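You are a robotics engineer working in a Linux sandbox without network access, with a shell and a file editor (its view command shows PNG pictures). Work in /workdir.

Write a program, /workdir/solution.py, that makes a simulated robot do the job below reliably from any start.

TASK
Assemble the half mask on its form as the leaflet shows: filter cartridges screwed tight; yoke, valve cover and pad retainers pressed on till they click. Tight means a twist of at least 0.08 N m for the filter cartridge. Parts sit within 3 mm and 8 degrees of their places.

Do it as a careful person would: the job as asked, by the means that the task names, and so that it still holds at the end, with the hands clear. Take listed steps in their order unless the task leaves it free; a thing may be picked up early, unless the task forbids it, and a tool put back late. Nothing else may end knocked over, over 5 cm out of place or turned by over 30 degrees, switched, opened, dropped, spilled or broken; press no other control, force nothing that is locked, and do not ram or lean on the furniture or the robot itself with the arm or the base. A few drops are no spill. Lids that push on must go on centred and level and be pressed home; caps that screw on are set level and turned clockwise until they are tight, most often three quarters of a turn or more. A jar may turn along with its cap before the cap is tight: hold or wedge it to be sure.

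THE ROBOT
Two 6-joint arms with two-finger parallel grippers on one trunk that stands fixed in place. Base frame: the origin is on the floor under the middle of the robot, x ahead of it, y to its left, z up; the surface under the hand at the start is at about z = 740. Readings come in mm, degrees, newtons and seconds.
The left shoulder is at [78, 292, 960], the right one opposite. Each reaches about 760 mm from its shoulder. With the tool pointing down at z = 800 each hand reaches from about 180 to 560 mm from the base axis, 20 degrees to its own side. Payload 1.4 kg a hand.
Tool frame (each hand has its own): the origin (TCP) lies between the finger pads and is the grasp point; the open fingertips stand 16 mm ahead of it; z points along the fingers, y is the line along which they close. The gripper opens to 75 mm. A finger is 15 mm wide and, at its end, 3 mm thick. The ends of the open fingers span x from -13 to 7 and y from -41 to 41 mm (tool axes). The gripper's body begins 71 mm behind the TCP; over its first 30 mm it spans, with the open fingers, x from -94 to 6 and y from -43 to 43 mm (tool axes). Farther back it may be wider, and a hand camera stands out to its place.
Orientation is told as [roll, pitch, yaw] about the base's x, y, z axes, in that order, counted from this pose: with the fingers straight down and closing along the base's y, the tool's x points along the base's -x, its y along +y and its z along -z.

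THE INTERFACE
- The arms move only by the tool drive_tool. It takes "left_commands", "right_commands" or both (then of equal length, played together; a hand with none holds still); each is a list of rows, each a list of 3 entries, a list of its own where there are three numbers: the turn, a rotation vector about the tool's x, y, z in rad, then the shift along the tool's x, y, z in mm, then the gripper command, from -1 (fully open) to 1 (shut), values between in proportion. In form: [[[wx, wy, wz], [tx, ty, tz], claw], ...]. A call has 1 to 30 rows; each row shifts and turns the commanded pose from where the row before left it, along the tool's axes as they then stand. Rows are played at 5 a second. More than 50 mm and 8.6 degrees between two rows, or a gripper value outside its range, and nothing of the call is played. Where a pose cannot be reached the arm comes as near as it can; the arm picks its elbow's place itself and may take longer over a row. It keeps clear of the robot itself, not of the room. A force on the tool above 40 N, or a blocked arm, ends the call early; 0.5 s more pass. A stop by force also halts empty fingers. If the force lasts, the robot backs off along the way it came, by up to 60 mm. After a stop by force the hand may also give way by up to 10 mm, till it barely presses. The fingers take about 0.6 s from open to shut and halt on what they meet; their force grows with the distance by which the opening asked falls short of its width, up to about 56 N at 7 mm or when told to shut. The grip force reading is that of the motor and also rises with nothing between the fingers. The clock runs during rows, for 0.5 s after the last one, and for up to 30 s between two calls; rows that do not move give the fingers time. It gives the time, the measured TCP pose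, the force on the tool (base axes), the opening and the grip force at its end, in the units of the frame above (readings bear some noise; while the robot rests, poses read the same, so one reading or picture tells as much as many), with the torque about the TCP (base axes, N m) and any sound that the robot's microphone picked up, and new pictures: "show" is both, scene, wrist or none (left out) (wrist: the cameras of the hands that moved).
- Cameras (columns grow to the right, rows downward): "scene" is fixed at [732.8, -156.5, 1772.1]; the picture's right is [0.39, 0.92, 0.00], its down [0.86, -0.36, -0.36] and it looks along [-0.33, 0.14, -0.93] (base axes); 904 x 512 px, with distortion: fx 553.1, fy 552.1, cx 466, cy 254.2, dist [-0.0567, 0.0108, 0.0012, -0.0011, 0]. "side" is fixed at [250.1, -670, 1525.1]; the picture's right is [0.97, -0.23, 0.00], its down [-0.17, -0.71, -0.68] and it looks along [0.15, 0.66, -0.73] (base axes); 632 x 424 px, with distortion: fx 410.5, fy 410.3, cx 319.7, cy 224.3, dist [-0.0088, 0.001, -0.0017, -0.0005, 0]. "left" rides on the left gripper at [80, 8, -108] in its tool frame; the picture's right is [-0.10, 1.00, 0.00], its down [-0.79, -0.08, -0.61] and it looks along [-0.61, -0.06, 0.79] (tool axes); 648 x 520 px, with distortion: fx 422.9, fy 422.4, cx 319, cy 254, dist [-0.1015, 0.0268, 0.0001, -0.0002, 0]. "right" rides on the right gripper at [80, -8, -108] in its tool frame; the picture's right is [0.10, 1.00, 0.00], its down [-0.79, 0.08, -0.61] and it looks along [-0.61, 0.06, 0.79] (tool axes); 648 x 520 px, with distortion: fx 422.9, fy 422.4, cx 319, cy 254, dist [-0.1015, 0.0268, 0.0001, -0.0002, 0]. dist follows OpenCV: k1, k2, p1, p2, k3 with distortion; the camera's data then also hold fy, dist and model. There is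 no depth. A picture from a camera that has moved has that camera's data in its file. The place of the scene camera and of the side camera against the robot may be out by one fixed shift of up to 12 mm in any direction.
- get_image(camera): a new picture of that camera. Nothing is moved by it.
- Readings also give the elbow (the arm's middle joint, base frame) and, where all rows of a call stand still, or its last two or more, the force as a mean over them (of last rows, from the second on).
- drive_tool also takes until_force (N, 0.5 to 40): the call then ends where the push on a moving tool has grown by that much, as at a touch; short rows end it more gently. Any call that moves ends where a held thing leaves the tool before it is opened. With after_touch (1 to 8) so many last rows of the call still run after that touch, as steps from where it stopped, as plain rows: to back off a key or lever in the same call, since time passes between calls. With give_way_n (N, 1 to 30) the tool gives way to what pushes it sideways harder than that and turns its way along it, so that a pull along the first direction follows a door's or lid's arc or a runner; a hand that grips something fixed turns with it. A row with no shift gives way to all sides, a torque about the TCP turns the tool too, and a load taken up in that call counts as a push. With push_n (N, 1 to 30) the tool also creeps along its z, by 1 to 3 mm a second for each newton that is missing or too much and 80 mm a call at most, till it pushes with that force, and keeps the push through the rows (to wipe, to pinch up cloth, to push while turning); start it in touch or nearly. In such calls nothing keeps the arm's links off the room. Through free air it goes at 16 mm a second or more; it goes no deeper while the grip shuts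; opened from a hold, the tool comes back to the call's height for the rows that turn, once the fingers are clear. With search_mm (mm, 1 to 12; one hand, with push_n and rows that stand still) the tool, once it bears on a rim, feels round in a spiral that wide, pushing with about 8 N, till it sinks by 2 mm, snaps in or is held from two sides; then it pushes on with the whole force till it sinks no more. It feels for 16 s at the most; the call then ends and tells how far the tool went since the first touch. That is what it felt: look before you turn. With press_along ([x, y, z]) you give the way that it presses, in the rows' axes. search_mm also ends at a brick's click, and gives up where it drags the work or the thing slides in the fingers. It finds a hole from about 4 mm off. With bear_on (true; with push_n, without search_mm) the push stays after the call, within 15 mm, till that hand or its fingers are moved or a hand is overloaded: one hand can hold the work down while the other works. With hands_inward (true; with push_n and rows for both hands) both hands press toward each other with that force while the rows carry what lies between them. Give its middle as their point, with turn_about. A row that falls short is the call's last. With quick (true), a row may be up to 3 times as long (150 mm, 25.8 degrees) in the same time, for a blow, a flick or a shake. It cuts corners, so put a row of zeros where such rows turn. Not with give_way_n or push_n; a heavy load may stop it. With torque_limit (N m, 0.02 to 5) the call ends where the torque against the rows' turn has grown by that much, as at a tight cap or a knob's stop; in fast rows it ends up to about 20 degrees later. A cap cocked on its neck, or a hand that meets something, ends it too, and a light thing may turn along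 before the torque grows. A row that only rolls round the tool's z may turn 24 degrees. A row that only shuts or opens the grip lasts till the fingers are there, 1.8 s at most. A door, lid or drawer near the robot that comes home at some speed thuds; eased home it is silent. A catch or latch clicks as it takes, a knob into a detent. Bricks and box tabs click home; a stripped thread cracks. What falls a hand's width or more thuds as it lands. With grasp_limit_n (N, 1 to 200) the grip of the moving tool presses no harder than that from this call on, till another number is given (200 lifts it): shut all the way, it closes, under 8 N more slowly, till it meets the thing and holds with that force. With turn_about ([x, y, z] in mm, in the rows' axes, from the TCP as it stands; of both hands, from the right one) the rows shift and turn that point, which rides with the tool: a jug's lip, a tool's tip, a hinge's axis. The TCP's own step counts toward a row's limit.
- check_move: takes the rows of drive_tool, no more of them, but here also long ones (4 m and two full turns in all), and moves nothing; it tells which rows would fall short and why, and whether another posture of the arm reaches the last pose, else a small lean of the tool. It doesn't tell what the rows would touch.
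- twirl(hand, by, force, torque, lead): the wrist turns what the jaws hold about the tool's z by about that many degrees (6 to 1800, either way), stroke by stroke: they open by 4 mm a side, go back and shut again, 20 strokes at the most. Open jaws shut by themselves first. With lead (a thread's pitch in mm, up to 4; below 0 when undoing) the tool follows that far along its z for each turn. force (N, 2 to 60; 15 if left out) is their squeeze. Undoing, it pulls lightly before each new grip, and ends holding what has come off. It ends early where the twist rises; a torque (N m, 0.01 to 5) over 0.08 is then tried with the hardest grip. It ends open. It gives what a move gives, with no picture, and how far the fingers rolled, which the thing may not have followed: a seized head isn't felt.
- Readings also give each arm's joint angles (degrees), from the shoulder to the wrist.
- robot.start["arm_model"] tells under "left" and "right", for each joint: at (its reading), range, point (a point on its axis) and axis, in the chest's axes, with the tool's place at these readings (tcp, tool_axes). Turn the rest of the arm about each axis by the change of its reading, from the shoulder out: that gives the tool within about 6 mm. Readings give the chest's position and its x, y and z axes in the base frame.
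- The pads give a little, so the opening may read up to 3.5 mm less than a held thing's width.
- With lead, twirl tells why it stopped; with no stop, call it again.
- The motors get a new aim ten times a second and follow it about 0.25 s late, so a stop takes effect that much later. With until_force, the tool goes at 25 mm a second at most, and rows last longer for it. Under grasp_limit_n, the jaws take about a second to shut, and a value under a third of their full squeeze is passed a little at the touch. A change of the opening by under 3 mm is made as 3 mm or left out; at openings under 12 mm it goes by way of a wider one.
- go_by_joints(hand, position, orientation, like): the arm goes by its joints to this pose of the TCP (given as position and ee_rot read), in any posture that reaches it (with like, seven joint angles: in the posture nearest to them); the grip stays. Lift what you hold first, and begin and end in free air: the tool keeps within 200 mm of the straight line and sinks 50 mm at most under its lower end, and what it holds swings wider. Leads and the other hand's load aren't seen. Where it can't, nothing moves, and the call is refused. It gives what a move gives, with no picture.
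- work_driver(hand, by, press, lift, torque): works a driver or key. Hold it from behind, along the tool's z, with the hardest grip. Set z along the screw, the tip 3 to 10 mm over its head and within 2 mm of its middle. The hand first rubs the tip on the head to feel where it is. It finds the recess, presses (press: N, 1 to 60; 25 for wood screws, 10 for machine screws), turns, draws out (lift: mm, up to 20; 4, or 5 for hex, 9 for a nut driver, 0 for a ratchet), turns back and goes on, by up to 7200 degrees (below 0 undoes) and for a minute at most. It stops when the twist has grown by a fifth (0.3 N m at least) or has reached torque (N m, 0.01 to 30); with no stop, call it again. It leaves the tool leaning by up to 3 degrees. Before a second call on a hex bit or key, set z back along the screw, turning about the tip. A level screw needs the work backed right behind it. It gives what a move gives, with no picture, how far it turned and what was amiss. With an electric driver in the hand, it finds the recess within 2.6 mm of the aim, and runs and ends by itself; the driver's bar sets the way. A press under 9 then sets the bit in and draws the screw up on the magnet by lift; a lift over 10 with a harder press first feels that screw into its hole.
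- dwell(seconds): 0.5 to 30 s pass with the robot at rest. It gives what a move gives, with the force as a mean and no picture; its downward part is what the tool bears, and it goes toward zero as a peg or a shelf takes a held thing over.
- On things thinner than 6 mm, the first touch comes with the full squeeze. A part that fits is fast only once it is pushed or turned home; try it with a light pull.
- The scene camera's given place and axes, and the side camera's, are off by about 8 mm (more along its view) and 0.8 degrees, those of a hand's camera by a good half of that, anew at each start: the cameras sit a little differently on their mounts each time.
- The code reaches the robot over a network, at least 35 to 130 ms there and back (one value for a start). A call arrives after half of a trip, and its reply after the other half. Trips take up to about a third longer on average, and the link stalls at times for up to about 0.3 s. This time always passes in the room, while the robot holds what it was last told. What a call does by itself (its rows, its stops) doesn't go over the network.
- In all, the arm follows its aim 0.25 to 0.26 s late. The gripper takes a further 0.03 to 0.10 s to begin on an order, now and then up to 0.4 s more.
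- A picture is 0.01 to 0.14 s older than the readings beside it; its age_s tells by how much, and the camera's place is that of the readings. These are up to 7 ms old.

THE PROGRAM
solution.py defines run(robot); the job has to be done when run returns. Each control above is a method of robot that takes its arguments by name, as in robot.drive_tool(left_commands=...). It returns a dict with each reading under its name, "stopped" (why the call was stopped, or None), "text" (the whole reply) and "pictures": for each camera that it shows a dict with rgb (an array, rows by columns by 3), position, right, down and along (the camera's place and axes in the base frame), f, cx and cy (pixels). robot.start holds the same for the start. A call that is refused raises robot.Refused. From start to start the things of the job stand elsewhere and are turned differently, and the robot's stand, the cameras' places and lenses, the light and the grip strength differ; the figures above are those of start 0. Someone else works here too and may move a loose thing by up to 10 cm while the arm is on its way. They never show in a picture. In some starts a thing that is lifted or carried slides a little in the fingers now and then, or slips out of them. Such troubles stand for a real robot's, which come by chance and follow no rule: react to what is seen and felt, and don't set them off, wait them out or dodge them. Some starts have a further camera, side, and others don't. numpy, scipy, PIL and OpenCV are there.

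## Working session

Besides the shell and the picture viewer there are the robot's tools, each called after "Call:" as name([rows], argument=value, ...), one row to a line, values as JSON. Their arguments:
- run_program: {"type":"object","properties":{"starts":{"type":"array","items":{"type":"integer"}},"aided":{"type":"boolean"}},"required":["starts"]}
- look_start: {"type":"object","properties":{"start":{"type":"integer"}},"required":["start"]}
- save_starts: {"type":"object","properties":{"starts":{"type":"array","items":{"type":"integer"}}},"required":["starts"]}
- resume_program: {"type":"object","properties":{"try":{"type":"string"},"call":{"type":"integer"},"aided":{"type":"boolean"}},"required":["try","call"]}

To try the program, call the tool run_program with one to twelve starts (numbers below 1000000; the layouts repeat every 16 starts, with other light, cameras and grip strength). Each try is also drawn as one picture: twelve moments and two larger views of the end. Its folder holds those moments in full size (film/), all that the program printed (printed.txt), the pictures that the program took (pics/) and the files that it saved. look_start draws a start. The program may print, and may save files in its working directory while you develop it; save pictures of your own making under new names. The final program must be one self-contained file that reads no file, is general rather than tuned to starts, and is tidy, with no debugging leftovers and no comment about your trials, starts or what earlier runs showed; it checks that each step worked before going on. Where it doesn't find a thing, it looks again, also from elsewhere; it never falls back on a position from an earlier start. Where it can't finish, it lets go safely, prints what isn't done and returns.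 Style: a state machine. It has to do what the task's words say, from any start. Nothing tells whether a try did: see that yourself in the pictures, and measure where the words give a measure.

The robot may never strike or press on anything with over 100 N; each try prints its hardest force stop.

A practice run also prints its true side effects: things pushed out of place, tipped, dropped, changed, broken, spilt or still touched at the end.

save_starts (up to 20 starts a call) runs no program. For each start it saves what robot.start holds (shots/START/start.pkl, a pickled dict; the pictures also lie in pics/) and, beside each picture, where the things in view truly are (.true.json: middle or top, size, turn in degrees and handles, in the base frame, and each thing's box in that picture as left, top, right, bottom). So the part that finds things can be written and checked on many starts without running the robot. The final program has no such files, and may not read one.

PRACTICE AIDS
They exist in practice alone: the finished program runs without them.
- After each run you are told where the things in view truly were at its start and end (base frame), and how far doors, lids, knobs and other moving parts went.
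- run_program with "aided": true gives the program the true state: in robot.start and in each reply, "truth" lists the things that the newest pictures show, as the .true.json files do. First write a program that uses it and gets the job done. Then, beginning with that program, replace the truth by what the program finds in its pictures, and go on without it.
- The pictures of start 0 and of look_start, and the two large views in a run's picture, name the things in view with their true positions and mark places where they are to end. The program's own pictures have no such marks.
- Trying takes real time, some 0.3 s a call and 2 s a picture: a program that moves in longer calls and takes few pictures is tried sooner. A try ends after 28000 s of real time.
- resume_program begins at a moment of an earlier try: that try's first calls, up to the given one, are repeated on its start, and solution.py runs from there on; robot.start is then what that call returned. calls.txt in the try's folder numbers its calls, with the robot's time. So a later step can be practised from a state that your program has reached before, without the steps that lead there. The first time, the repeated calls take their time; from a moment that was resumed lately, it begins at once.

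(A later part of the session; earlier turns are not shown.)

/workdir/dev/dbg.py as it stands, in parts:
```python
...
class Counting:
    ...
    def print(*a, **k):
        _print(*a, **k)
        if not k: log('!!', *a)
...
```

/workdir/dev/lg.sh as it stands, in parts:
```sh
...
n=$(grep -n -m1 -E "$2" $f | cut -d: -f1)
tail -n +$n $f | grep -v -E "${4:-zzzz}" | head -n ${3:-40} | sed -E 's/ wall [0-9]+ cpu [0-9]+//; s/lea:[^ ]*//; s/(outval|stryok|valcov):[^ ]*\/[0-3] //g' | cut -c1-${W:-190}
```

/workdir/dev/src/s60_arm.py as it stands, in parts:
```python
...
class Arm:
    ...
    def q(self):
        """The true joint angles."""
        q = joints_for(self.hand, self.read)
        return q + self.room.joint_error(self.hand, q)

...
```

View /tmp/v.png

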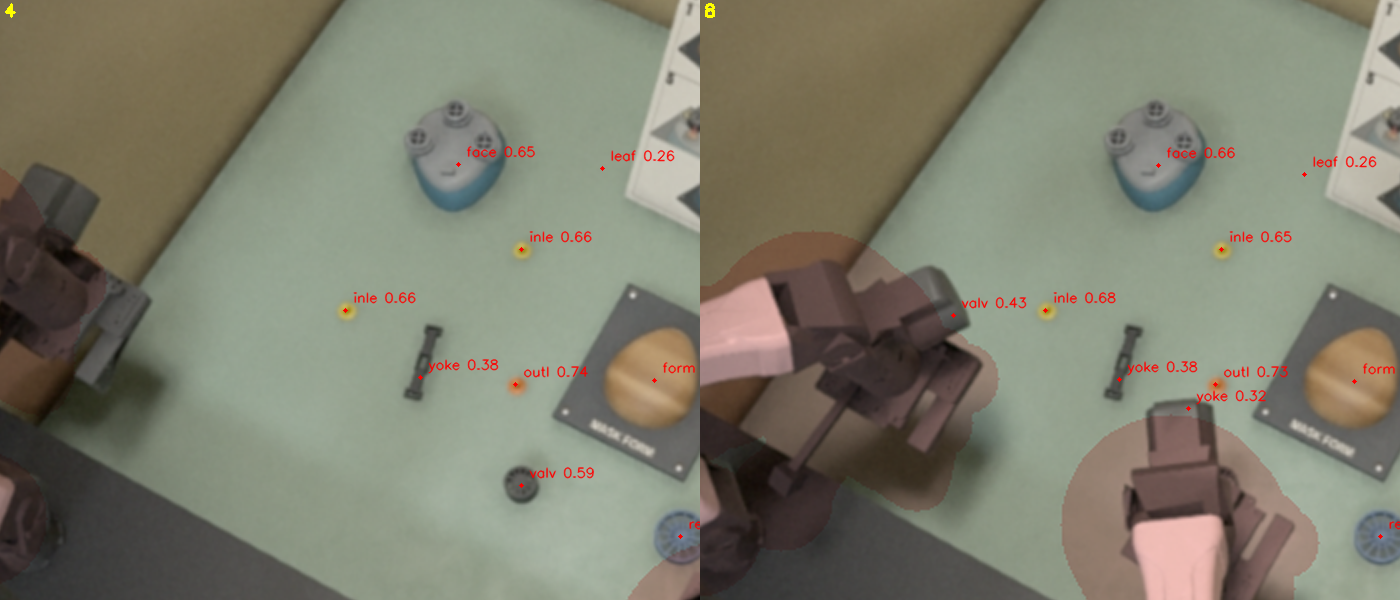

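```bash
cd /workdir/dev; f=/workdir/runs/048_start15/log.txt; n=$(grep -n 'does not go on' $f | cut -d: -f1); m=$(grep -n 'OFFER outlet' $f | head -1| cut -d: -f1); sed -n "$((m-8)),$((n))p" $f | grep -E 'sight|==|plan|load' | sed -E 's/ wall [0-9]+ cpu [0-9]+//; s/\|.*//' | cut -c1-130 | head -40; echo; f=/workdir/runs/048_start12/log.txt; grep -B7 'out of reach' $f | sed -E 's/ wall [0-9]+ cpu [0-9]+//; s/\|.*//' | cut -c1-130
```

```text
    v030 load outlet valve OK s 0.85 n 52 sur 1.3 moved [ 0.8 -0.2  0.4] [-0.4 -0.3  0.3] w 6.8
== c132 t260 OFFER outlet valve left 
    v031 load outlet valve OK s 0.89 n 52 sur 1.3 moved [ 0.   0.  -0.1] [ 0.  -0.5 -0. ] w 6.8
   sight [ 0.07  0.71 22.37] [ -0.2  -0.5 -10.3]
    v032 load outlet valve OK s 0.88 n 52 sur 1.4 moved [ 0. -0. -0.] [ 0.1 -0.2 -0.1] w 6.8
   sight [0.79 0.17 9.65] [ -0.4  -0.4 -10.2]
    v033 load outlet valve OK s 0.87 n 52 sur 1.3 moved [ 0. -0. -0.] [ 0.   0.1 -0. ] w 6.8
   sight [0.71 0.83 8.46] [ 0.1 -0.1 -9.9]
    v034 load outlet valve OK s 0.86 n 52 sur 1.3 moved [-0.  0. -0.] [ 0. -0. -0.] w 6.8
   sight [0.36 0.38 7.97] [ 0.  -0.1 -9.9]
    v035 load outlet valve OK s 0.85 n 52 sur 1.3 moved [-0. -0.  0.] [-0.   0.1  0. ] w 6.8
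   sight [-1.07  1.26  4.11] [  0.3   0.2 -10.1]
    v036 load outlet valve OK s 0.88 n 52 sur 1.3 moved [0. 0. 0.] [ 0.   0.3 -0. ] w 6.8
   sight [-1.21 -1.2   9.15] [  0.    0.1 -10.1]
    v037 load outlet valve OK s 0.88 n 52 sur 1.4 moved [-0.  0.  0.] [ 0.  -0.2 -0. ] w 6.8
   sight [-0.55 -0.79 10.41] [ -0.1  -0.1 -10.1]
    v038 load outlet valve OK s 0.88 n 52 sur 1.4 moved [ 0. -0.  0.] [ 0.1  0.1 -0.1] w 6.8
   sight [ 0.19 -1.07  9.95] [ -0.2   0.  -10.1]
    v039 load outlet valve OK s 0.89 n 52 sur 1.3 moved [-0. -0. -0.] [-0.1 -0.   0. ] w 6.8
   sight [0.21 0.55 9.23] [ 0.  -0.1 -9.9]
    v040 load outlet valve OK s 0.85 n 52 sur 1.3 moved [ 0.  -0.  -0.1] [-0.3  0.5  0.2] w 6.8
   sight [-0.23  0.52  3.95] [  0.4   0.2 -10. ]
    v041 load outlet valve OK s 0.88 n 52 sur 1.4 moved [0.1 0.  0. ] [ 0.3  0.2 -0.2] w 6.8
   sight [-0.81 -0.39  7.95] [ -0.2   0.5 -10.1]
    v042 load outlet valve OK s 0.86 n 52 sur 1.4 moved [-0.  -0.1  0.1] [-0.1  0.   0. ] w 6.8
   sight [-0.16  1.91  7.41] [ 0.2  0.  -9.8]
    v043 load outlet valve OK s 0.89 n 52 sur 1.4 moved [ 0.  0. -0.] [-0.  0.  0.] w 6.8
   sight [0.14 1.07 9.23] [ 0.2  0.1 -9.9]
    v044 load outlet valve OK s 0.90 n 52 sur 1.4 moved [-0.  0.  0.] [ 0.  -0.1 -0. ] w 6.8
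   sight [-0.18 -0.02  8.87] [ -0.1  -0.  -10. ]
    v045 load outlet valve OK s 0.85 n 52 sur 1.5 moved [ 0.1 -0.  -0. ] [ 0.  1. -0.] w 6.8
   sight [-1.03  0.26  3.72] [  0.3   0.8 -10. ]
    v046 load outlet valve OK s 0.87 n 52 sur 1.7 moved [ 0.1 -0.   0.1] [-0.   0.3  0. ] w 6.8
   sight [-0.52  0.11  6.97] [  0.4   0.5 -10.2]
    v047 load outlet valve OK s 0.86 n 52 sur 1.3 moved [ 0.5  0.  -0.2] [-0.4  6.5  0.3] w 6.8
   sight [ 0.46 -0.6   2.39] [  3.5   5.4 -10.1]
    v048 load outlet valve OK s 0.87 n 52 sur 0.2 moved [ 0.1 -0.   0.1] [ 0.1  0.1 -0.1] w 6.8
   sight [-0.62 -0.29  7.7 ] [  0.1   0.1 -10.2]
    v049 load outlet valve OK s 0.85 n 52 sur 1.0 moved [-0. -0. -0.] [-0.2  1.9  0.1] w 6.8
   sight [ 0.18 -0.69  3.5 ] [  1.    1.6 -10. ]

      settle 1 [ 0.5 -0.5  1.4]
    v112 see cartridge OK s 0.83 n 240 sur 1.0 at [553.6   5.2 810.1] 0.0 drift [-0.1 -0.6  1.4]
    v112 load dust pad OK s 0.90 n 85 sur 4.5 moved [ 0.  -0.  -0.1] [ 0.  -0.2 -0. ] w 32.0
   sight [ 0.2  -0.39  9.96] [-0.  -0.1 40. ]
    v113 see cartridge OK s 0.83 n 227 sur 1.4 at [553.6   5.2 810.1] 0.0 drift [ 0.1 -1.3  2. ]
    v113 load dust pad OK s 0.83 n 80 sur 0.8 moved [-0.4 -0.  -0.1] [-0.2 -4.   0.1] w 32.0
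   sight [-0.27 -0.63  3.83] [ 1.1 -4.2 40. ]
!! OFFER: a pose is out of reach
--
      jump miss [1.5 0.2 6.4] F [-10.8, -5.6, -1.7]
      jump miss [ 0.6 -0.2  7.2] F [-0.3, -0.8, -0.9]
      settle 8 [-0.7 -0.9 -3. ]
    v146 see cartridge OK s 0.80 n 216 sur 1.4 at [551.1 -75.1 809.3] 0.0 drift [-1.4 -1.5 -0.8]
    v146 load dust pad OK s 0.83 n 87 sur 0.9 moved [-0.3 -0.1 -0.3] [ 0.9 -2.2 -0.4] w 32.5
   sight [ 0.9  -2.09  7.25] [-1.1 -2.2 34.8]
      jump miss [ 0.  -1.9 -6.7] F [4.1, 2.5, 1.1]
!! OFFER: a pose is out of reach
```

```bash
cd /workdir/dev; grep -h -E 'plan (dust|retain|cartr|outlet|inlet|valve|yoke|facep)' /workdir/runs/048_start{12,1}/log.txt | cut -c1-100; python - <<'E'
import numpy as np,glob
np.set_printoptions(suppress=True,precision=2,linewidth=200)
R=[]
for f in glob.glob('/workdir/runs/048_*/jumps.txt'):
    L=[l.split() for l in open(f)]
    for a,b in zip(L,L[1:]):
        A=np.array([a[0]]+a[2:],float);B=np.array([b[0]]+b[2:],float)
        if B[0]==A[0]+1 and abs(A[4]-B[4]-5)<.2 and A[1]==B[1]: R.append(np.r_[B,A[5:8]])
R=np.array(R); print(len(R))
# cols: call settled T(2:5) d(5:8) bias(8:11) q(11:17) weight(17) prev d (18:21)
for lo,hi in ((31,40),(40,45),(45,50),(50,60),(60,75),(75,100),(100,180)):
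    m=(R[:,13]>=lo)&(R[:,13]<hi)
    if m.sum(): print(lo,hi,m.sum(),'mean',R[m,5:8].mean(0),'sd',R[m,5:8].std(0),'z<-4: %.3f'%(R[m,7]<-4).mean(),'min',R[m,7].min())
for s in range(6):
    m=R[:,1]==s; print('settled',s,m.sum(),R[m,5:8].mean(0),R[m,5:8].std(0))
m=R[:,1]>=6; print(m.sum(),R[m,5:8].mean(0),R[m,5:8].std(0))
for w in np.unique(R[:,17]):
    m=R[:,17]==w; print('w',w,m.sum(),R[m,5:8].mean(0),R[m,5:8].std(0),R[m,7].min())
print(np.corrcoef(R[:,7],R[:,20])[0,1])
E
```

```text
  plan facepiece [553.64 240.36] 23.6 left tilt 32.0 w 30.7 spot None
  plan yoke [608.07 399.81] 7.2 left tilt 35.0 w 14.7 spot None
  plan yoke [616.37 397.4 ] 7.1 left tilt 35.0 w 14.7 spot None
  plan outlet valve [329.38 101.29] 26.7 right tilt 23.0 w 9 spot None
  plan inlet valve [386.22  37.93] 24.8 left tilt 32.0 w 9 spot None
  plan inlet valve [317.38  81.96] 24.7 left tilt 32.0 w 9 spot None
  plan inlet valve [423.78 -16.68] 25.2 right tilt 23.0 w 9 spot None
  plan valve cover [462.67 109.96] 24.5 right tilt 29.0 w 38 spot None
  plan cartridge [ 597.31 -216.1 ] 24.2 right tilt 32.0 w 57.5 spot None
  plan cartridge [ 298.68 -252.79] 21.1 right tilt 23.0 w 57.5 spot None
  plan dust pad [ 641.92 -363.03] 23.8 right tilt 35.0 w 44 spot None
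  plan dust pad [383.94   3.06] 23.9 right tilt 35.0 w 44 spot None
  plan dust pad [ 672.97 -499.15] 16.0 right tilt 41.0 w 44 spot None
  plan dust pad [385.81 -26.91] 24.6 right tilt 26.0 w 44 spot None
  plan retainer [ 561.37 -351.23] 23.2 right tilt 32.0 w 59 spot None
  plan retainer [ 490.76 -201.86] 22.4 right tilt 23.0 w 59 spot None
  plan facepiece [505.9 295.1] 16.5 left tilt 41.0 w 30.7 spot None
  plan facepiece [497.28 296.44] 16.4 left tilt 41.0 w 30.7 spot None
  plan yoke [604.94 229.18] 8.4 left tilt 23.0 w 14.7 spot [380.  30.]
  plan yoke [379.33  30.69] 13.4 right tilt 29.0 w 14.7 spot None
  plan outlet valve [569.53 136.32] 19.2 left tilt 38.0 w 9 spot None
  plan inlet valve [541.75  44.87] 24.5 right tilt 32.0 w 9 spot None
  plan inlet valve [644.33 -15.82] 9.3 left tilt 54.0 w 9 spot [380. 120.]
  plan inlet valve [384.11 117.74] 26.5 right tilt 23.0 w 9 spot None
  plan valve cover [271.42  81.43] 26.4 right tilt 14.0 w 38 spot None
  plan cartridge [ 361.63 -162.53] 25.7 right tilt 29.0 w 57.5 spot None
  plan cartridge [ 460.76 -235.02] 22.1 right tilt 17.0 w 57.5 spot None
  plan dust pad [ 565.91 -304.96] 25.5 right tilt 29.0 w 44 spot None
  plan dust pad [ 274.46 -256.29] 23.2 right tilt 20.0 w 44 spot None
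  plan retainer [ 473.49 -456.84] 24.3 right tilt 26.0 w 59 spot None
  plan retainer [ 468.24 -339.59] 23.3 right tilt 20.0 w 59 spot None
1195
31 40 133 mean [0.43 0.25 0.23] sd [1.45 1.29 2.91] z<-4: 0.090 min -6.7
40 45 115 mean [-0.1   0.02 -0.17] sd [0.71 0.79 1.93] z<-4: 0.017 min -5.41
45 50 125 mean [-0.02  0.01 -0.15] sd [0.78 0.69 2.02] z<-4: 0.016 min -4.33
50 60 369 mean [-0.01 -0.04 -0.04] sd [0.71 0.79 1.69] z<-4: 0.016 min -5.2
60 75 196 mean [0.13 0.08 0.2 ] sd [0.7  0.69 1.32] z<-4: 0.000 min -3.47
75 100 106 mean [0.21 0.06 0.33] sd [0.78 0.81 1.14] z<-4: 0.000 min -2.4
100 180 151 mean [ 0.16 -0.03  0.1 ] sd [0.93 0.57 1.26] z<-4: 0.000 min -2.98
settled 0 214 [-0.22 -0.07 -0.07] [0.81 0.76 1.79]
settled 1 198 [0.08 0.1  0.04] [0.71 0.76 1.71]
settled 2 135 [0.31 0.03 0.18] [0.9  0.71 1.81]
settled 3 108 [0.31 0.09 0.3 ] [0.93 0.81 1.66]
settled 4 87 [0.17 0.04 0.29] [0.87 0.76 1.91]
settled 5 67 [0.13 0.05 0.22] [0.86 0.73 1.58]
386 [ 0.11  0.04 -0.06] [0.92 0.93 1.88]
w -1.0 612 [0.19 0.08 0.18] [1.01 0.87 1.89] -6.7
w 0.0 407 [-0.   -0.04 -0.04] [0.71 0.75 1.68] -6.33
w 0.5 157 [ 0.01  0.04 -0.12] [0.62 0.76 1.73] -5.2
w 0.7 19 [-0.2   0.09 -0.59] [0.96 0.86 1.26] -3.45
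0.16958869248670036
```

```bash
cd /workdir/dev; f=/workdir/runs/048_start12/log.txt; grep -n -E 'load dust|== .*(OFFER|FETCH|STAGE) dust|!!' $f | sed -E 's/ wall [0-9]+ cpu [0-9]+//; s/\|.*//; s/load dust pad OK//' | cut -c1-110; grep -h 'load dust' /workdir/runs/048_start{1,4,10,13,15}/log.txt | awk '{print}' | sed -E 's/.*moved//' | tr '\n' ';' | cut -c1-1500
```

```text
147:!! FETCH: the inlet valve is not where it was
415:== c537 t903 FETCH dust pad right 
427:    v105  s 0.90 n 87 sur 2.7 moved [-1.5 -0.1 -1.1] [-0.1  0.8  0.1] w 32.0
428:== c566 t936 OFFER dust pad right 
430:    v106  s 0.87 n 87 sur 2.7 moved [-0.  0.  0.] [-0.1 -0.1  0. ] w 32.0
434:    v107  s 0.90 n 87 sur 2.7 moved [ 0.1 -0.1 -0.1] [ 0.1  0.  -0. ] w 32.0
437:    v108  s 0.78 n 72 sur 3.1 moved [-0.2  0.  -0.1] [ 0.2 -1.8 -0.2] w 32.0
441:    v109  s 0.90 n 87 sur 3.1 moved [ 0.  -0.  -0.1] [-0.2 -0.1  0.1] w 32.0
445:    v110  s 0.90 n 87 sur 3.1 moved [ 0.  0. -0.] [-0.1  0.   0.1] w 32.0
448:    v111  s 0.82 n 76 sur 4.4 moved [-0.4  0.  -0.2] [ 0.1 -4.  -0.1] w 32.0
452:    v112  s 0.90 n 85 sur 4.5 moved [ 0.  -0.  -0.1] [ 0.  -0.2 -0. ] w 32.0
455:    v113  s 0.83 n 80 sur 0.8 moved [-0.4 -0.  -0.1] [-0.2 -4.   0.1] w 32.0
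457:!! OFFER: a pose is out of reach
459:== c598 t976 STAGE dust pad right 
460:    v114  s 0.91 n 86 sur 0.2 moved [-0.1 -0.   0. ] [ 0.2  0.  -0.1] w 32.0
465:== c605 t989 FETCH dust pad right 
472:    v119  s 0.92 n 89 sur 2.1 moved [-0.9 -0.1 -1.1] [-0.   0.9  0. ] w 32.8
473:== c621 t1009 OFFER dust pad right 
475:    v120  s 0.82 n 89 sur 2.0 moved [-0.  0.  0.] [ 0.  -0.1 -0. ] w 32.8
479:    v121  s 0.87 n 89 sur 2.1 moved [ 0.1 -0.  -0.2] [-0. -0.  0.] w 32.8
483:    v122  s 0.85 n 89 sur 2.1 moved [ 0.  0. -0.] [-0.1 -0.   0.1] w 32.8
486:    v123  s 0.82 n 71 sur 2.2 moved [-0.1  0.   0.1] [-0.1  0.4  0. ] w 32.8
494:== c643 t1033 FETCH dust pad right 
502:    v128  s 0.88 n 92 sur 1.2 moved [-0.4 -0.2 -0.6] [-0.1  0.9  0.1] w 32.5
503:== c664 t1062 OFFER dust pad right 
505:    v129  s 0.89 n 93 sur 1.3 moved [-0.  -0.1 -0.1] [ 0.4 -0.2 -0.3] w 32.5
509:    v130  s 0.95 n 93 sur 1.2 moved [0.  0.1 0.1] [-0.1  0.2  0.1] w 32.5
513:    v131  s 0.94 n 93 sur 1.2 moved [ 0.  0. -0.] [-0.  0.  0.] w 32.5
517:    v132  s 0.93 n 93 sur 1.1 moved [-0. -0.  0.] [-0. -0.  0.] w 32.5
521:    v133  s 0.93 n 93 sur 1.2 moved [ 0.  -0.  -0.1] [ 0.  0. -0.] w 32.5
524:    v134  s 0.82 n 91 sur 2.5 moved [-0.7  0.   0. ] [-0.1 -4.6  0.1] w 32.5
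528:    v135  s 0.92 n 92 sur 2.8 moved [ 0.1 -0.  -0.2] [ 0.  -0.6 -0. ] w 32.5
532:    v136  s 0.92 n 92 sur 2.8 moved [-0.   0.   0.1] [-0. -0. -0.] w 32.5
535:    v137  s 0.79 n 91 sur 1.0 moved [-0.7 -0.  -0. ] [ 0.2 -4.7 -0.2] w 32.5
539:    v138  s 0.91 n 91 sur 0.2 moved [-0.  -0.   0.1] [-0.  -0.4  0. ] w 32.5
542:    v139  s 0.76 n 90 sur 2.5 moved [-0.4 -0.  -0.3] [ 0.  -4.3 -0. ] w 32.5
546:    v140  s 0.87 n 90 sur 2.5 moved [-0.   0.  -0.1] [ 0.   0.1 -0. ] w 32.5
549:    v141  s 0.77 n 88 sur 4.1 moved [-0.3  0.  -0.6] [ 0.3 -2.8 -0.2] w 32.5
553:    v142  s 0.83 n 88 sur 4.3 moved [ 0. -0.  0.] [-0.  -0.3  0. ] w 32.3
556:    v143  s 0.78 n 88 sur 5.4 moved [-0.3 -0.1 -0.5] [ 0.4 -1.8 -0.2] w 32.5
560:    v144  s 0.85 n 87 sur 1.0 moved [-0.8 -0.   0.8] [ 0.4 -3.8 -0.3] w 32.5
565:    v145  s 0.74 n 87 sur 0.5 moved [0.1 0.1 0.2] [-0.6  0.5  0.2] w 32.5
571:    v146  s 0.83 n 87 sur 0.9 moved [-0.3 -0.1 -0.3] [ 0.9 -2.2 -0.4] w 32.5
574:!! OFFER: a pose is out of reach
576:== c758 t1152 STAGE dust pad right 
577:    v147  s 0.82 n 87 sur 0.9 moved [ 0.1 -0.  -0.2] [-0.3  0.2  0.1] w 32.5
583:== c765 t1166 FETCH dust pad right 
590:    v152  s 0.93 n 86 sur 2.3 moved [-1.5 -0.1 -0.4] [ 0.2  0.4 -0.1] w 30.8
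591:== c781 t1186 OFFER dust pad right 
593:    v153  s 0.90 n 86 sur 2.2 moved [0.1 0.1 0. ] [-0.3  0.   0.2] w 30.8
597:    v154  s 0.91 n 86 sur 2.1 moved [ 0.1 -0.  -0.1] [ 0.1  0.  -0. ] w 30.8
600:    v155  s 0.83 n 76 sur 2.1 moved [ 0.  0. -0.] [ 0.   0.2 -0. ] w 30.8
 [-0.4  0.1 -0.9] [ 1.2  0.1 -0.7] w 33.9; [ 0.  -0.2 -0. ] [ 0.2  0.  -0.1] w 33.9; [ 0.3  0.1 -0.4] [ 0.   0.1 -0. ] w 33.9; [0. 0. 0.] [-0.  0.  0.] w 33.9; [ 0.1  0.1 -0.1] [ 0.   0.1 -0. ] w 33.9; [-0. -0.  0.] [-0. -0.  0.] w 33.9; [-0.6 -0.2  0.7] [ 0.2  0.2 -0.1] w 33.9; [-0.2  0.2  0.2] [ 1.1  0.4 -0.4] w 34.6; [ 0. -0. -0.] [-0.1  0.   0. ] w 34.6; [0. 0. 0.] [-0.1 -0.   0. ] w 34.6; [ 0.  0. -0.] [-0.1  0.   0. ] w 34.6; [-0.1  0.1  0.1] [ 0.2  1.2 -0. ] w 34.6; [-2.  -0.1 -0.8] [ 0.4  1.2 -0.3] w 34.6; [ 0.1  0.1 -0.1] [-0.2 -0.2  0.1] w 34.6; [ 0. -0. -0.] [ 0.   0.1 -0. ] w 34.6; [ 0.  0. -0.] [-0.1  0.4  0.1] w 34.6; [-1.9  0.  -1.6] [ 0.6  0.4 -0.3] w 33.6; [ 0.1  0.  -0.1] [-0.1 -0.   0. ] w 33.6; [ 0.1 -0.  -0.1] [ 0.  0. -0.] w 33.6; [-0. -0.  0.] [ 0. -0. -0.] w 33.6; [-0. -0.  0.] [ 0.  0. -0.] w 33.6; [ 0.  0. -0.] [-0.  0.  0.] w 33.4; [-0.  0.  0.] [-0.1  0.4  0. ] w 33.6; [-0.2  0.1 -0.7] [ 0.8  0.2 -0.5] w 33.5; [ 0.1 -0.2 -0.2] [ 0. -0. -0.] w 33.5; [ 0.2  0.1 -0.3] [-0.2  0.1  0.1] w 33.5; [ 0. -0. -0.] [ 0.  0. -0.] w 33.5; [-0.4 -0.1  0.4] [ 0.1  0.3 -0.1] w 33.5; [-0.9  0.4 -1.4] [ 0.5 -0.4 -0.3] w 33.8; [-0.  -0.2  0.1] [-0.  -0.4  0. ] w 33.8; [ 0.2  0.  -0.3] [ 0.1  0.1 -0.1] w 33.8; [ 1.1 -0.2 -1.9] [ 0.4  7.6 -0.2] w 33.8; [1.  0.1 0.1] [ 0.6  0.3 -0.4] w 32.0; [-0.  -0.2  0.1] [-0.4 -0.1  0.2] w 32.0; [ 0.3  0.1 -0.4] [-0.1  0.1  0.1] w 32.0; [-0.3  0.1  0.2] [ 0.1  0.8 -0.1] w 32.0; [ 0.5  0.1 -0.2] [ 0.9  0.4 -0.4] w 32.0; [ 0.1 -0.1 -0.
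```

```bash
cd /workdir/dev; cat sub.py; cat src/s10_math.py | sed -n 1,90p; cat src/s20_shape.py
```

```text
def sub(f,a,b,n=1):
    s=open(f).read(); assert s.count(a)>=1,(f,a); open(f,'w').write(s.replace(a,b) if n==0 else s.replace(a,b,n))
A,B,J,P,T,S,M,F,PT=['src/'+n+'.py' for n in 's60_arm s70_bench s90_job s80_plan s55_things s65_search s50_map s30_fit s25_parts'.split()]
import collections
import enum
import itertools

import cv2
import numpy as np
from scipy import ndimage
from scipy.spatial.transform import Rotation

# ---------------------------------------------------------------- rigid poses (4 x 4, mm)

X, Y, Z = np.eye(3)
DOWN = np.diag([-1.0, 1.0, -1.0])
DEG = np.pi / 180


def unit(v):
    return v / (np.linalg.norm(v, axis=-1, keepdims=True) + 1e-12)


def rot(vector):
    return cv2.Rodrigues(np.array(vector, float))[0]


def rotvec(matrix):
    return Rotation.from_matrix(matrix[:3, :3]).as_rotvec()


def pose(at=(0, 0, 0), turn=np.eye(3)):
    T = np.eye(4)
    T[:3, :3], T[:3, 3] = turn, at
    return T


def upright(at, yaw=0.0):
    return pose(at, rot(Z * yaw * DEG))


def inv(T):
    return pose(-T[:3, :3].T @ T[:3, 3], T[:3, :3].T)


def apply(T, points):
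    return np.asarray(points, float) @ T[:3, :3].T + T[:3, 3]


def moved(T, shift):
    return pose(T[:3, 3] + shift, T[:3, :3])


def turned(T, vector, about):
    R = rot(vector)
    return pose(about + R @ (T[:3, 3] - about), R @ T[:3, :3])


def yaw_of(T):
    return np.arctan2(T[1, 0] - T[0, 1], T[0, 0] + T[1, 1]) / DEG


def bearing_of(v):
    return np.arctan2(v[1], v[0]) / DEG


def lean_of(T):
    return np.arccos(np.clip(T[2, 2], -1, 1)) / DEG


def wrap(angle, period=360.0):
    return (angle + period / 2) % period - period / 2


def skew(v):
    return np.array([[0, -v[2], v[1]], [v[2], 0, -v[0]], [-v[1], v[0], 0]])


def nearest_rotation(matrix):
    u, _, vt = np.linalg.svd(matrix)
    return u @ vt


def swing(a, b):
    """Rotation vector of the shortest turn from direction a to direction b."""
    axis = np.cross(a, b)
    return unit(axis) * np.arctan2(np.linalg.norm(axis), a @ b)


# ---------------------------------------------------------------- edge models

# How the colour changes on leaving a material across its outline (weights on R, G, B).
HUES = {
    "any": (0, 0, 0),
    "dark": (0.33, 0.33, 0.33),
    "light": (-0.33, -0.33, -0.33),
    "yellow": (-0.4, -0.3, 0.9),
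    "orange": (-0.9, 0.3, 0.5),
    "blue": (1.1, 0.0, -0.9),
    "teal": (1.3, -0.3, -0.9),
    "magenta": (-0.5, 1.1, -0.3),
    "wood": (-0.9, 0.1, 0.7),
    "grey": (-1.0, 2.0, -1.0),
}
HUE_NAMES = list(HUES)
HUE_WEIGHTS = np.array(list(HUES.values()), np.float32)


class Shape:
    """A rigid body as sharp edges, curved surfaces (for outlines) and solids (for hiding)."""

    def __init__(self):
        self.edges, self.surfaces, self.solids = [], [], []

    def edge(self, points, tangents, face_a, face_b, hue, out=None, weight=1.0):
        """An edge between two faces; with `out` its hue holds even where both faces show."""
        painted = out is not None
        columns = [points, tangents, face_a, face_b, out if painted else np.add(face_a, face_b)]
        columns = [np.broadcast_to(np.asarray(c, float), np.shape(points)) for c in columns]
        self.edges.append((np.stack(columns, 1), HUE_NAMES.index(hue), painted, weight))

    def ring(self, radius, z, face_a, face_b, hue, at=(0, 0), out=None, weight=1.0):
        """A level circle; its faces and `out` are given as (radial, upward) directions."""
        angle = np.linspace(0, 2 * np.pi, max(12, int(radius * 3.2)), endpoint=False)
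        radial = np.c_[np.cos(angle), np.sin(angle), 0 * angle]
        a, b, out = [d and unit(radial * d[0] + Z * d[1]) for d in (face_a, face_b, out)]
        self.edge(radial * radius + (*at, z), np.cross(Z, radial), a, b, hue, out, weight)

    def line(self, start, end, face_a, face_b, hue, out=None, weight=1.0, step=1.8):
        start, end = np.array(start, float), np.array(end, float)
        n = max(2, int(np.linalg.norm(end - start) / step))
        points = start + (end - start) * (np.arange(n)[:, None] + 0.75) / (n + 0.5)
        self.edge(points, unit(end - start), face_a, face_b, hue, out, weight)

    def surface(self, grid, hue, weight=1.0):
        """A smooth surface as closed rings, from the bottom up, each anticlockwise."""
        around = np.roll(grid, -1, 1) - np.roll(grid, 1, 1)
        normals = unit(np.cross(around, np.gradient(grid, axis=0)))
        self.surfaces.append((grid, normals, HUE_NAMES.index(hue), weight))

    def wall(self, radius, z0, z1, hue, at=(0, 0), weight=1.0):
        angle = np.linspace(0, 2 * np.pi, 72, endpoint=False)
        heights = np.linspace(z0 + 0.6, z1 - 0.6, max(2, int((z1 - z0) / 1.6)))
        x, y = at[0] + radius * np.cos(angle), at[1] + radius * np.sin(angle)
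        self.surface(np.array([np.c_[x, y, 0 * x + z] for z in heights]), hue, weight)

    def tube(self, outer, z0, z1, at=(0, 0), inner=0.0):
        def inside(p):
            r = np.hypot(p[..., 0] - at[0], p[..., 1] - at[1])
            return (r < outer - 0.25) & (r >= inner + 0.25 * (inner > 0)) & (p[..., 2] > z0 + 0.25) & (p[..., 2] < z1 - 0.25)
        self.solids.append(inside)

    def block(self, low, high):
        low, high = np.add(low, 0.25), np.add(high, -0.25)
        self.solids.append(lambda p: ((p > low) & (p < high)).all(-1))

    def box(self, low, high, hue, weight=1.0, step=1.8, solid=True):
        ends = np.array([low, high], float)
        for k in range(3):
            i, j = (k + 1) % 3, (k + 2) % 3
            for a, b in itertools.product((0, 1), repeat=2):
                line = ends.copy()
                line[:, i], line[:, j] = ends[a, i], ends[b, j]
                faces = np.eye(3)[i] * (2 * a - 1), np.eye(3)[j] * (2 * b - 1)
                self.line(*line, *faces, hue, weight=weight, step=step)
        if solid:
            self.block(low, high)

    def squashed(self, along, share):
        """This shape, shrunk to `share` of its size along a direction."""
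        shape, M = Shape(), np.eye(3) + (share - 1) * np.outer(along, along)
        back = np.linalg.inv(M)
        shape.solids = [lambda p, inside=inside: inside(p @ back) for inside in self.solids]
        shape.edges = [(np.concatenate([data[:, :1] @ M, unit(data[:, 1:2] @ M), unit(data[:, 2:] @ back)], 1), *rest) for data, *rest in self.edges]
        shape.surfaces = [(grid @ M, unit(normals @ back), *rest) for grid, normals, *rest in self.surfaces]
        return shape

    def hides(self, points, eye, reach=np.geomspace(0.7, 130, 44)):
        """Which of the points this shape hides from the eye (with a negative reach: lies behind)."""
        samples = points[:, None] + unit(eye - points)[:, None] * reach[:, None]
        hidden = np.zeros(len(points), bool)
        for inside in self.solids:
            hidden[~hidden] = inside(samples[~hidden]).any(1)
        return hidden

    def seen_from(self, eye):
        """Visible edge points: places, outward normals across the view, hues and weights."""
        found = []
        for data, hue, painted, weight in self.edges:
            point, tangent, face_a, face_b, out = data.transpose(1, 0, 2)
            view = unit(eye - point)
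            a, b = (face_a * view).sum(1), (face_b * view).sum(1)
            normal = np.cross(tangent, view)
            keep = (np.maximum(a, b) > 0.03) & (np.linalg.norm(normal, axis=1) > 0.15)
            normal = unit(normal) * np.sign((normal * out).sum(1))[:, None]
            outline = painted | (np.minimum(a, b) < 0)
            weights = weight * np.where(outline, 1.0, (0.25 if hue else 0.5) * (np.minimum(a, b) > 0.15))
            if hue and not painted:
                backed = outline & self.hides(point + 0.7 * normal, eye, -np.geomspace(1.5, 90, 24))
                outline, weights = outline & ~backed, np.where(backed, 0.3, 1.0) * weights
            keep &= weights > 0
            found.append((point[keep], normal[keep], (hue * outline)[keep], weights[keep]))
        for grid, normals, hue, weight in self.surfaces:
            facing = (normals * (eye - grid)).sum(-1)
            for axis in (0, 1):
                after = np.roll(facing, -1, axis)
                crossing = facing * after < 0
                if axis == 0:
                    crossing[-1] = False
                share = (facing[crossing] / (facing - after)[crossing])[:, None]
                point, normal = [v[crossing] * (1 - share) + np.roll(v, -1, axis)[crossing] * share for v in (grid, normals)]
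                n = len(point)
                found.append((point, unit(normal), np.full(n, hue), np.full(n, weight)))
        columns = [np.concatenate(c) for c in zip(*found)]
        shown = ~self.hides(columns[0], eye)
        return [c[shown] for c in columns]
```

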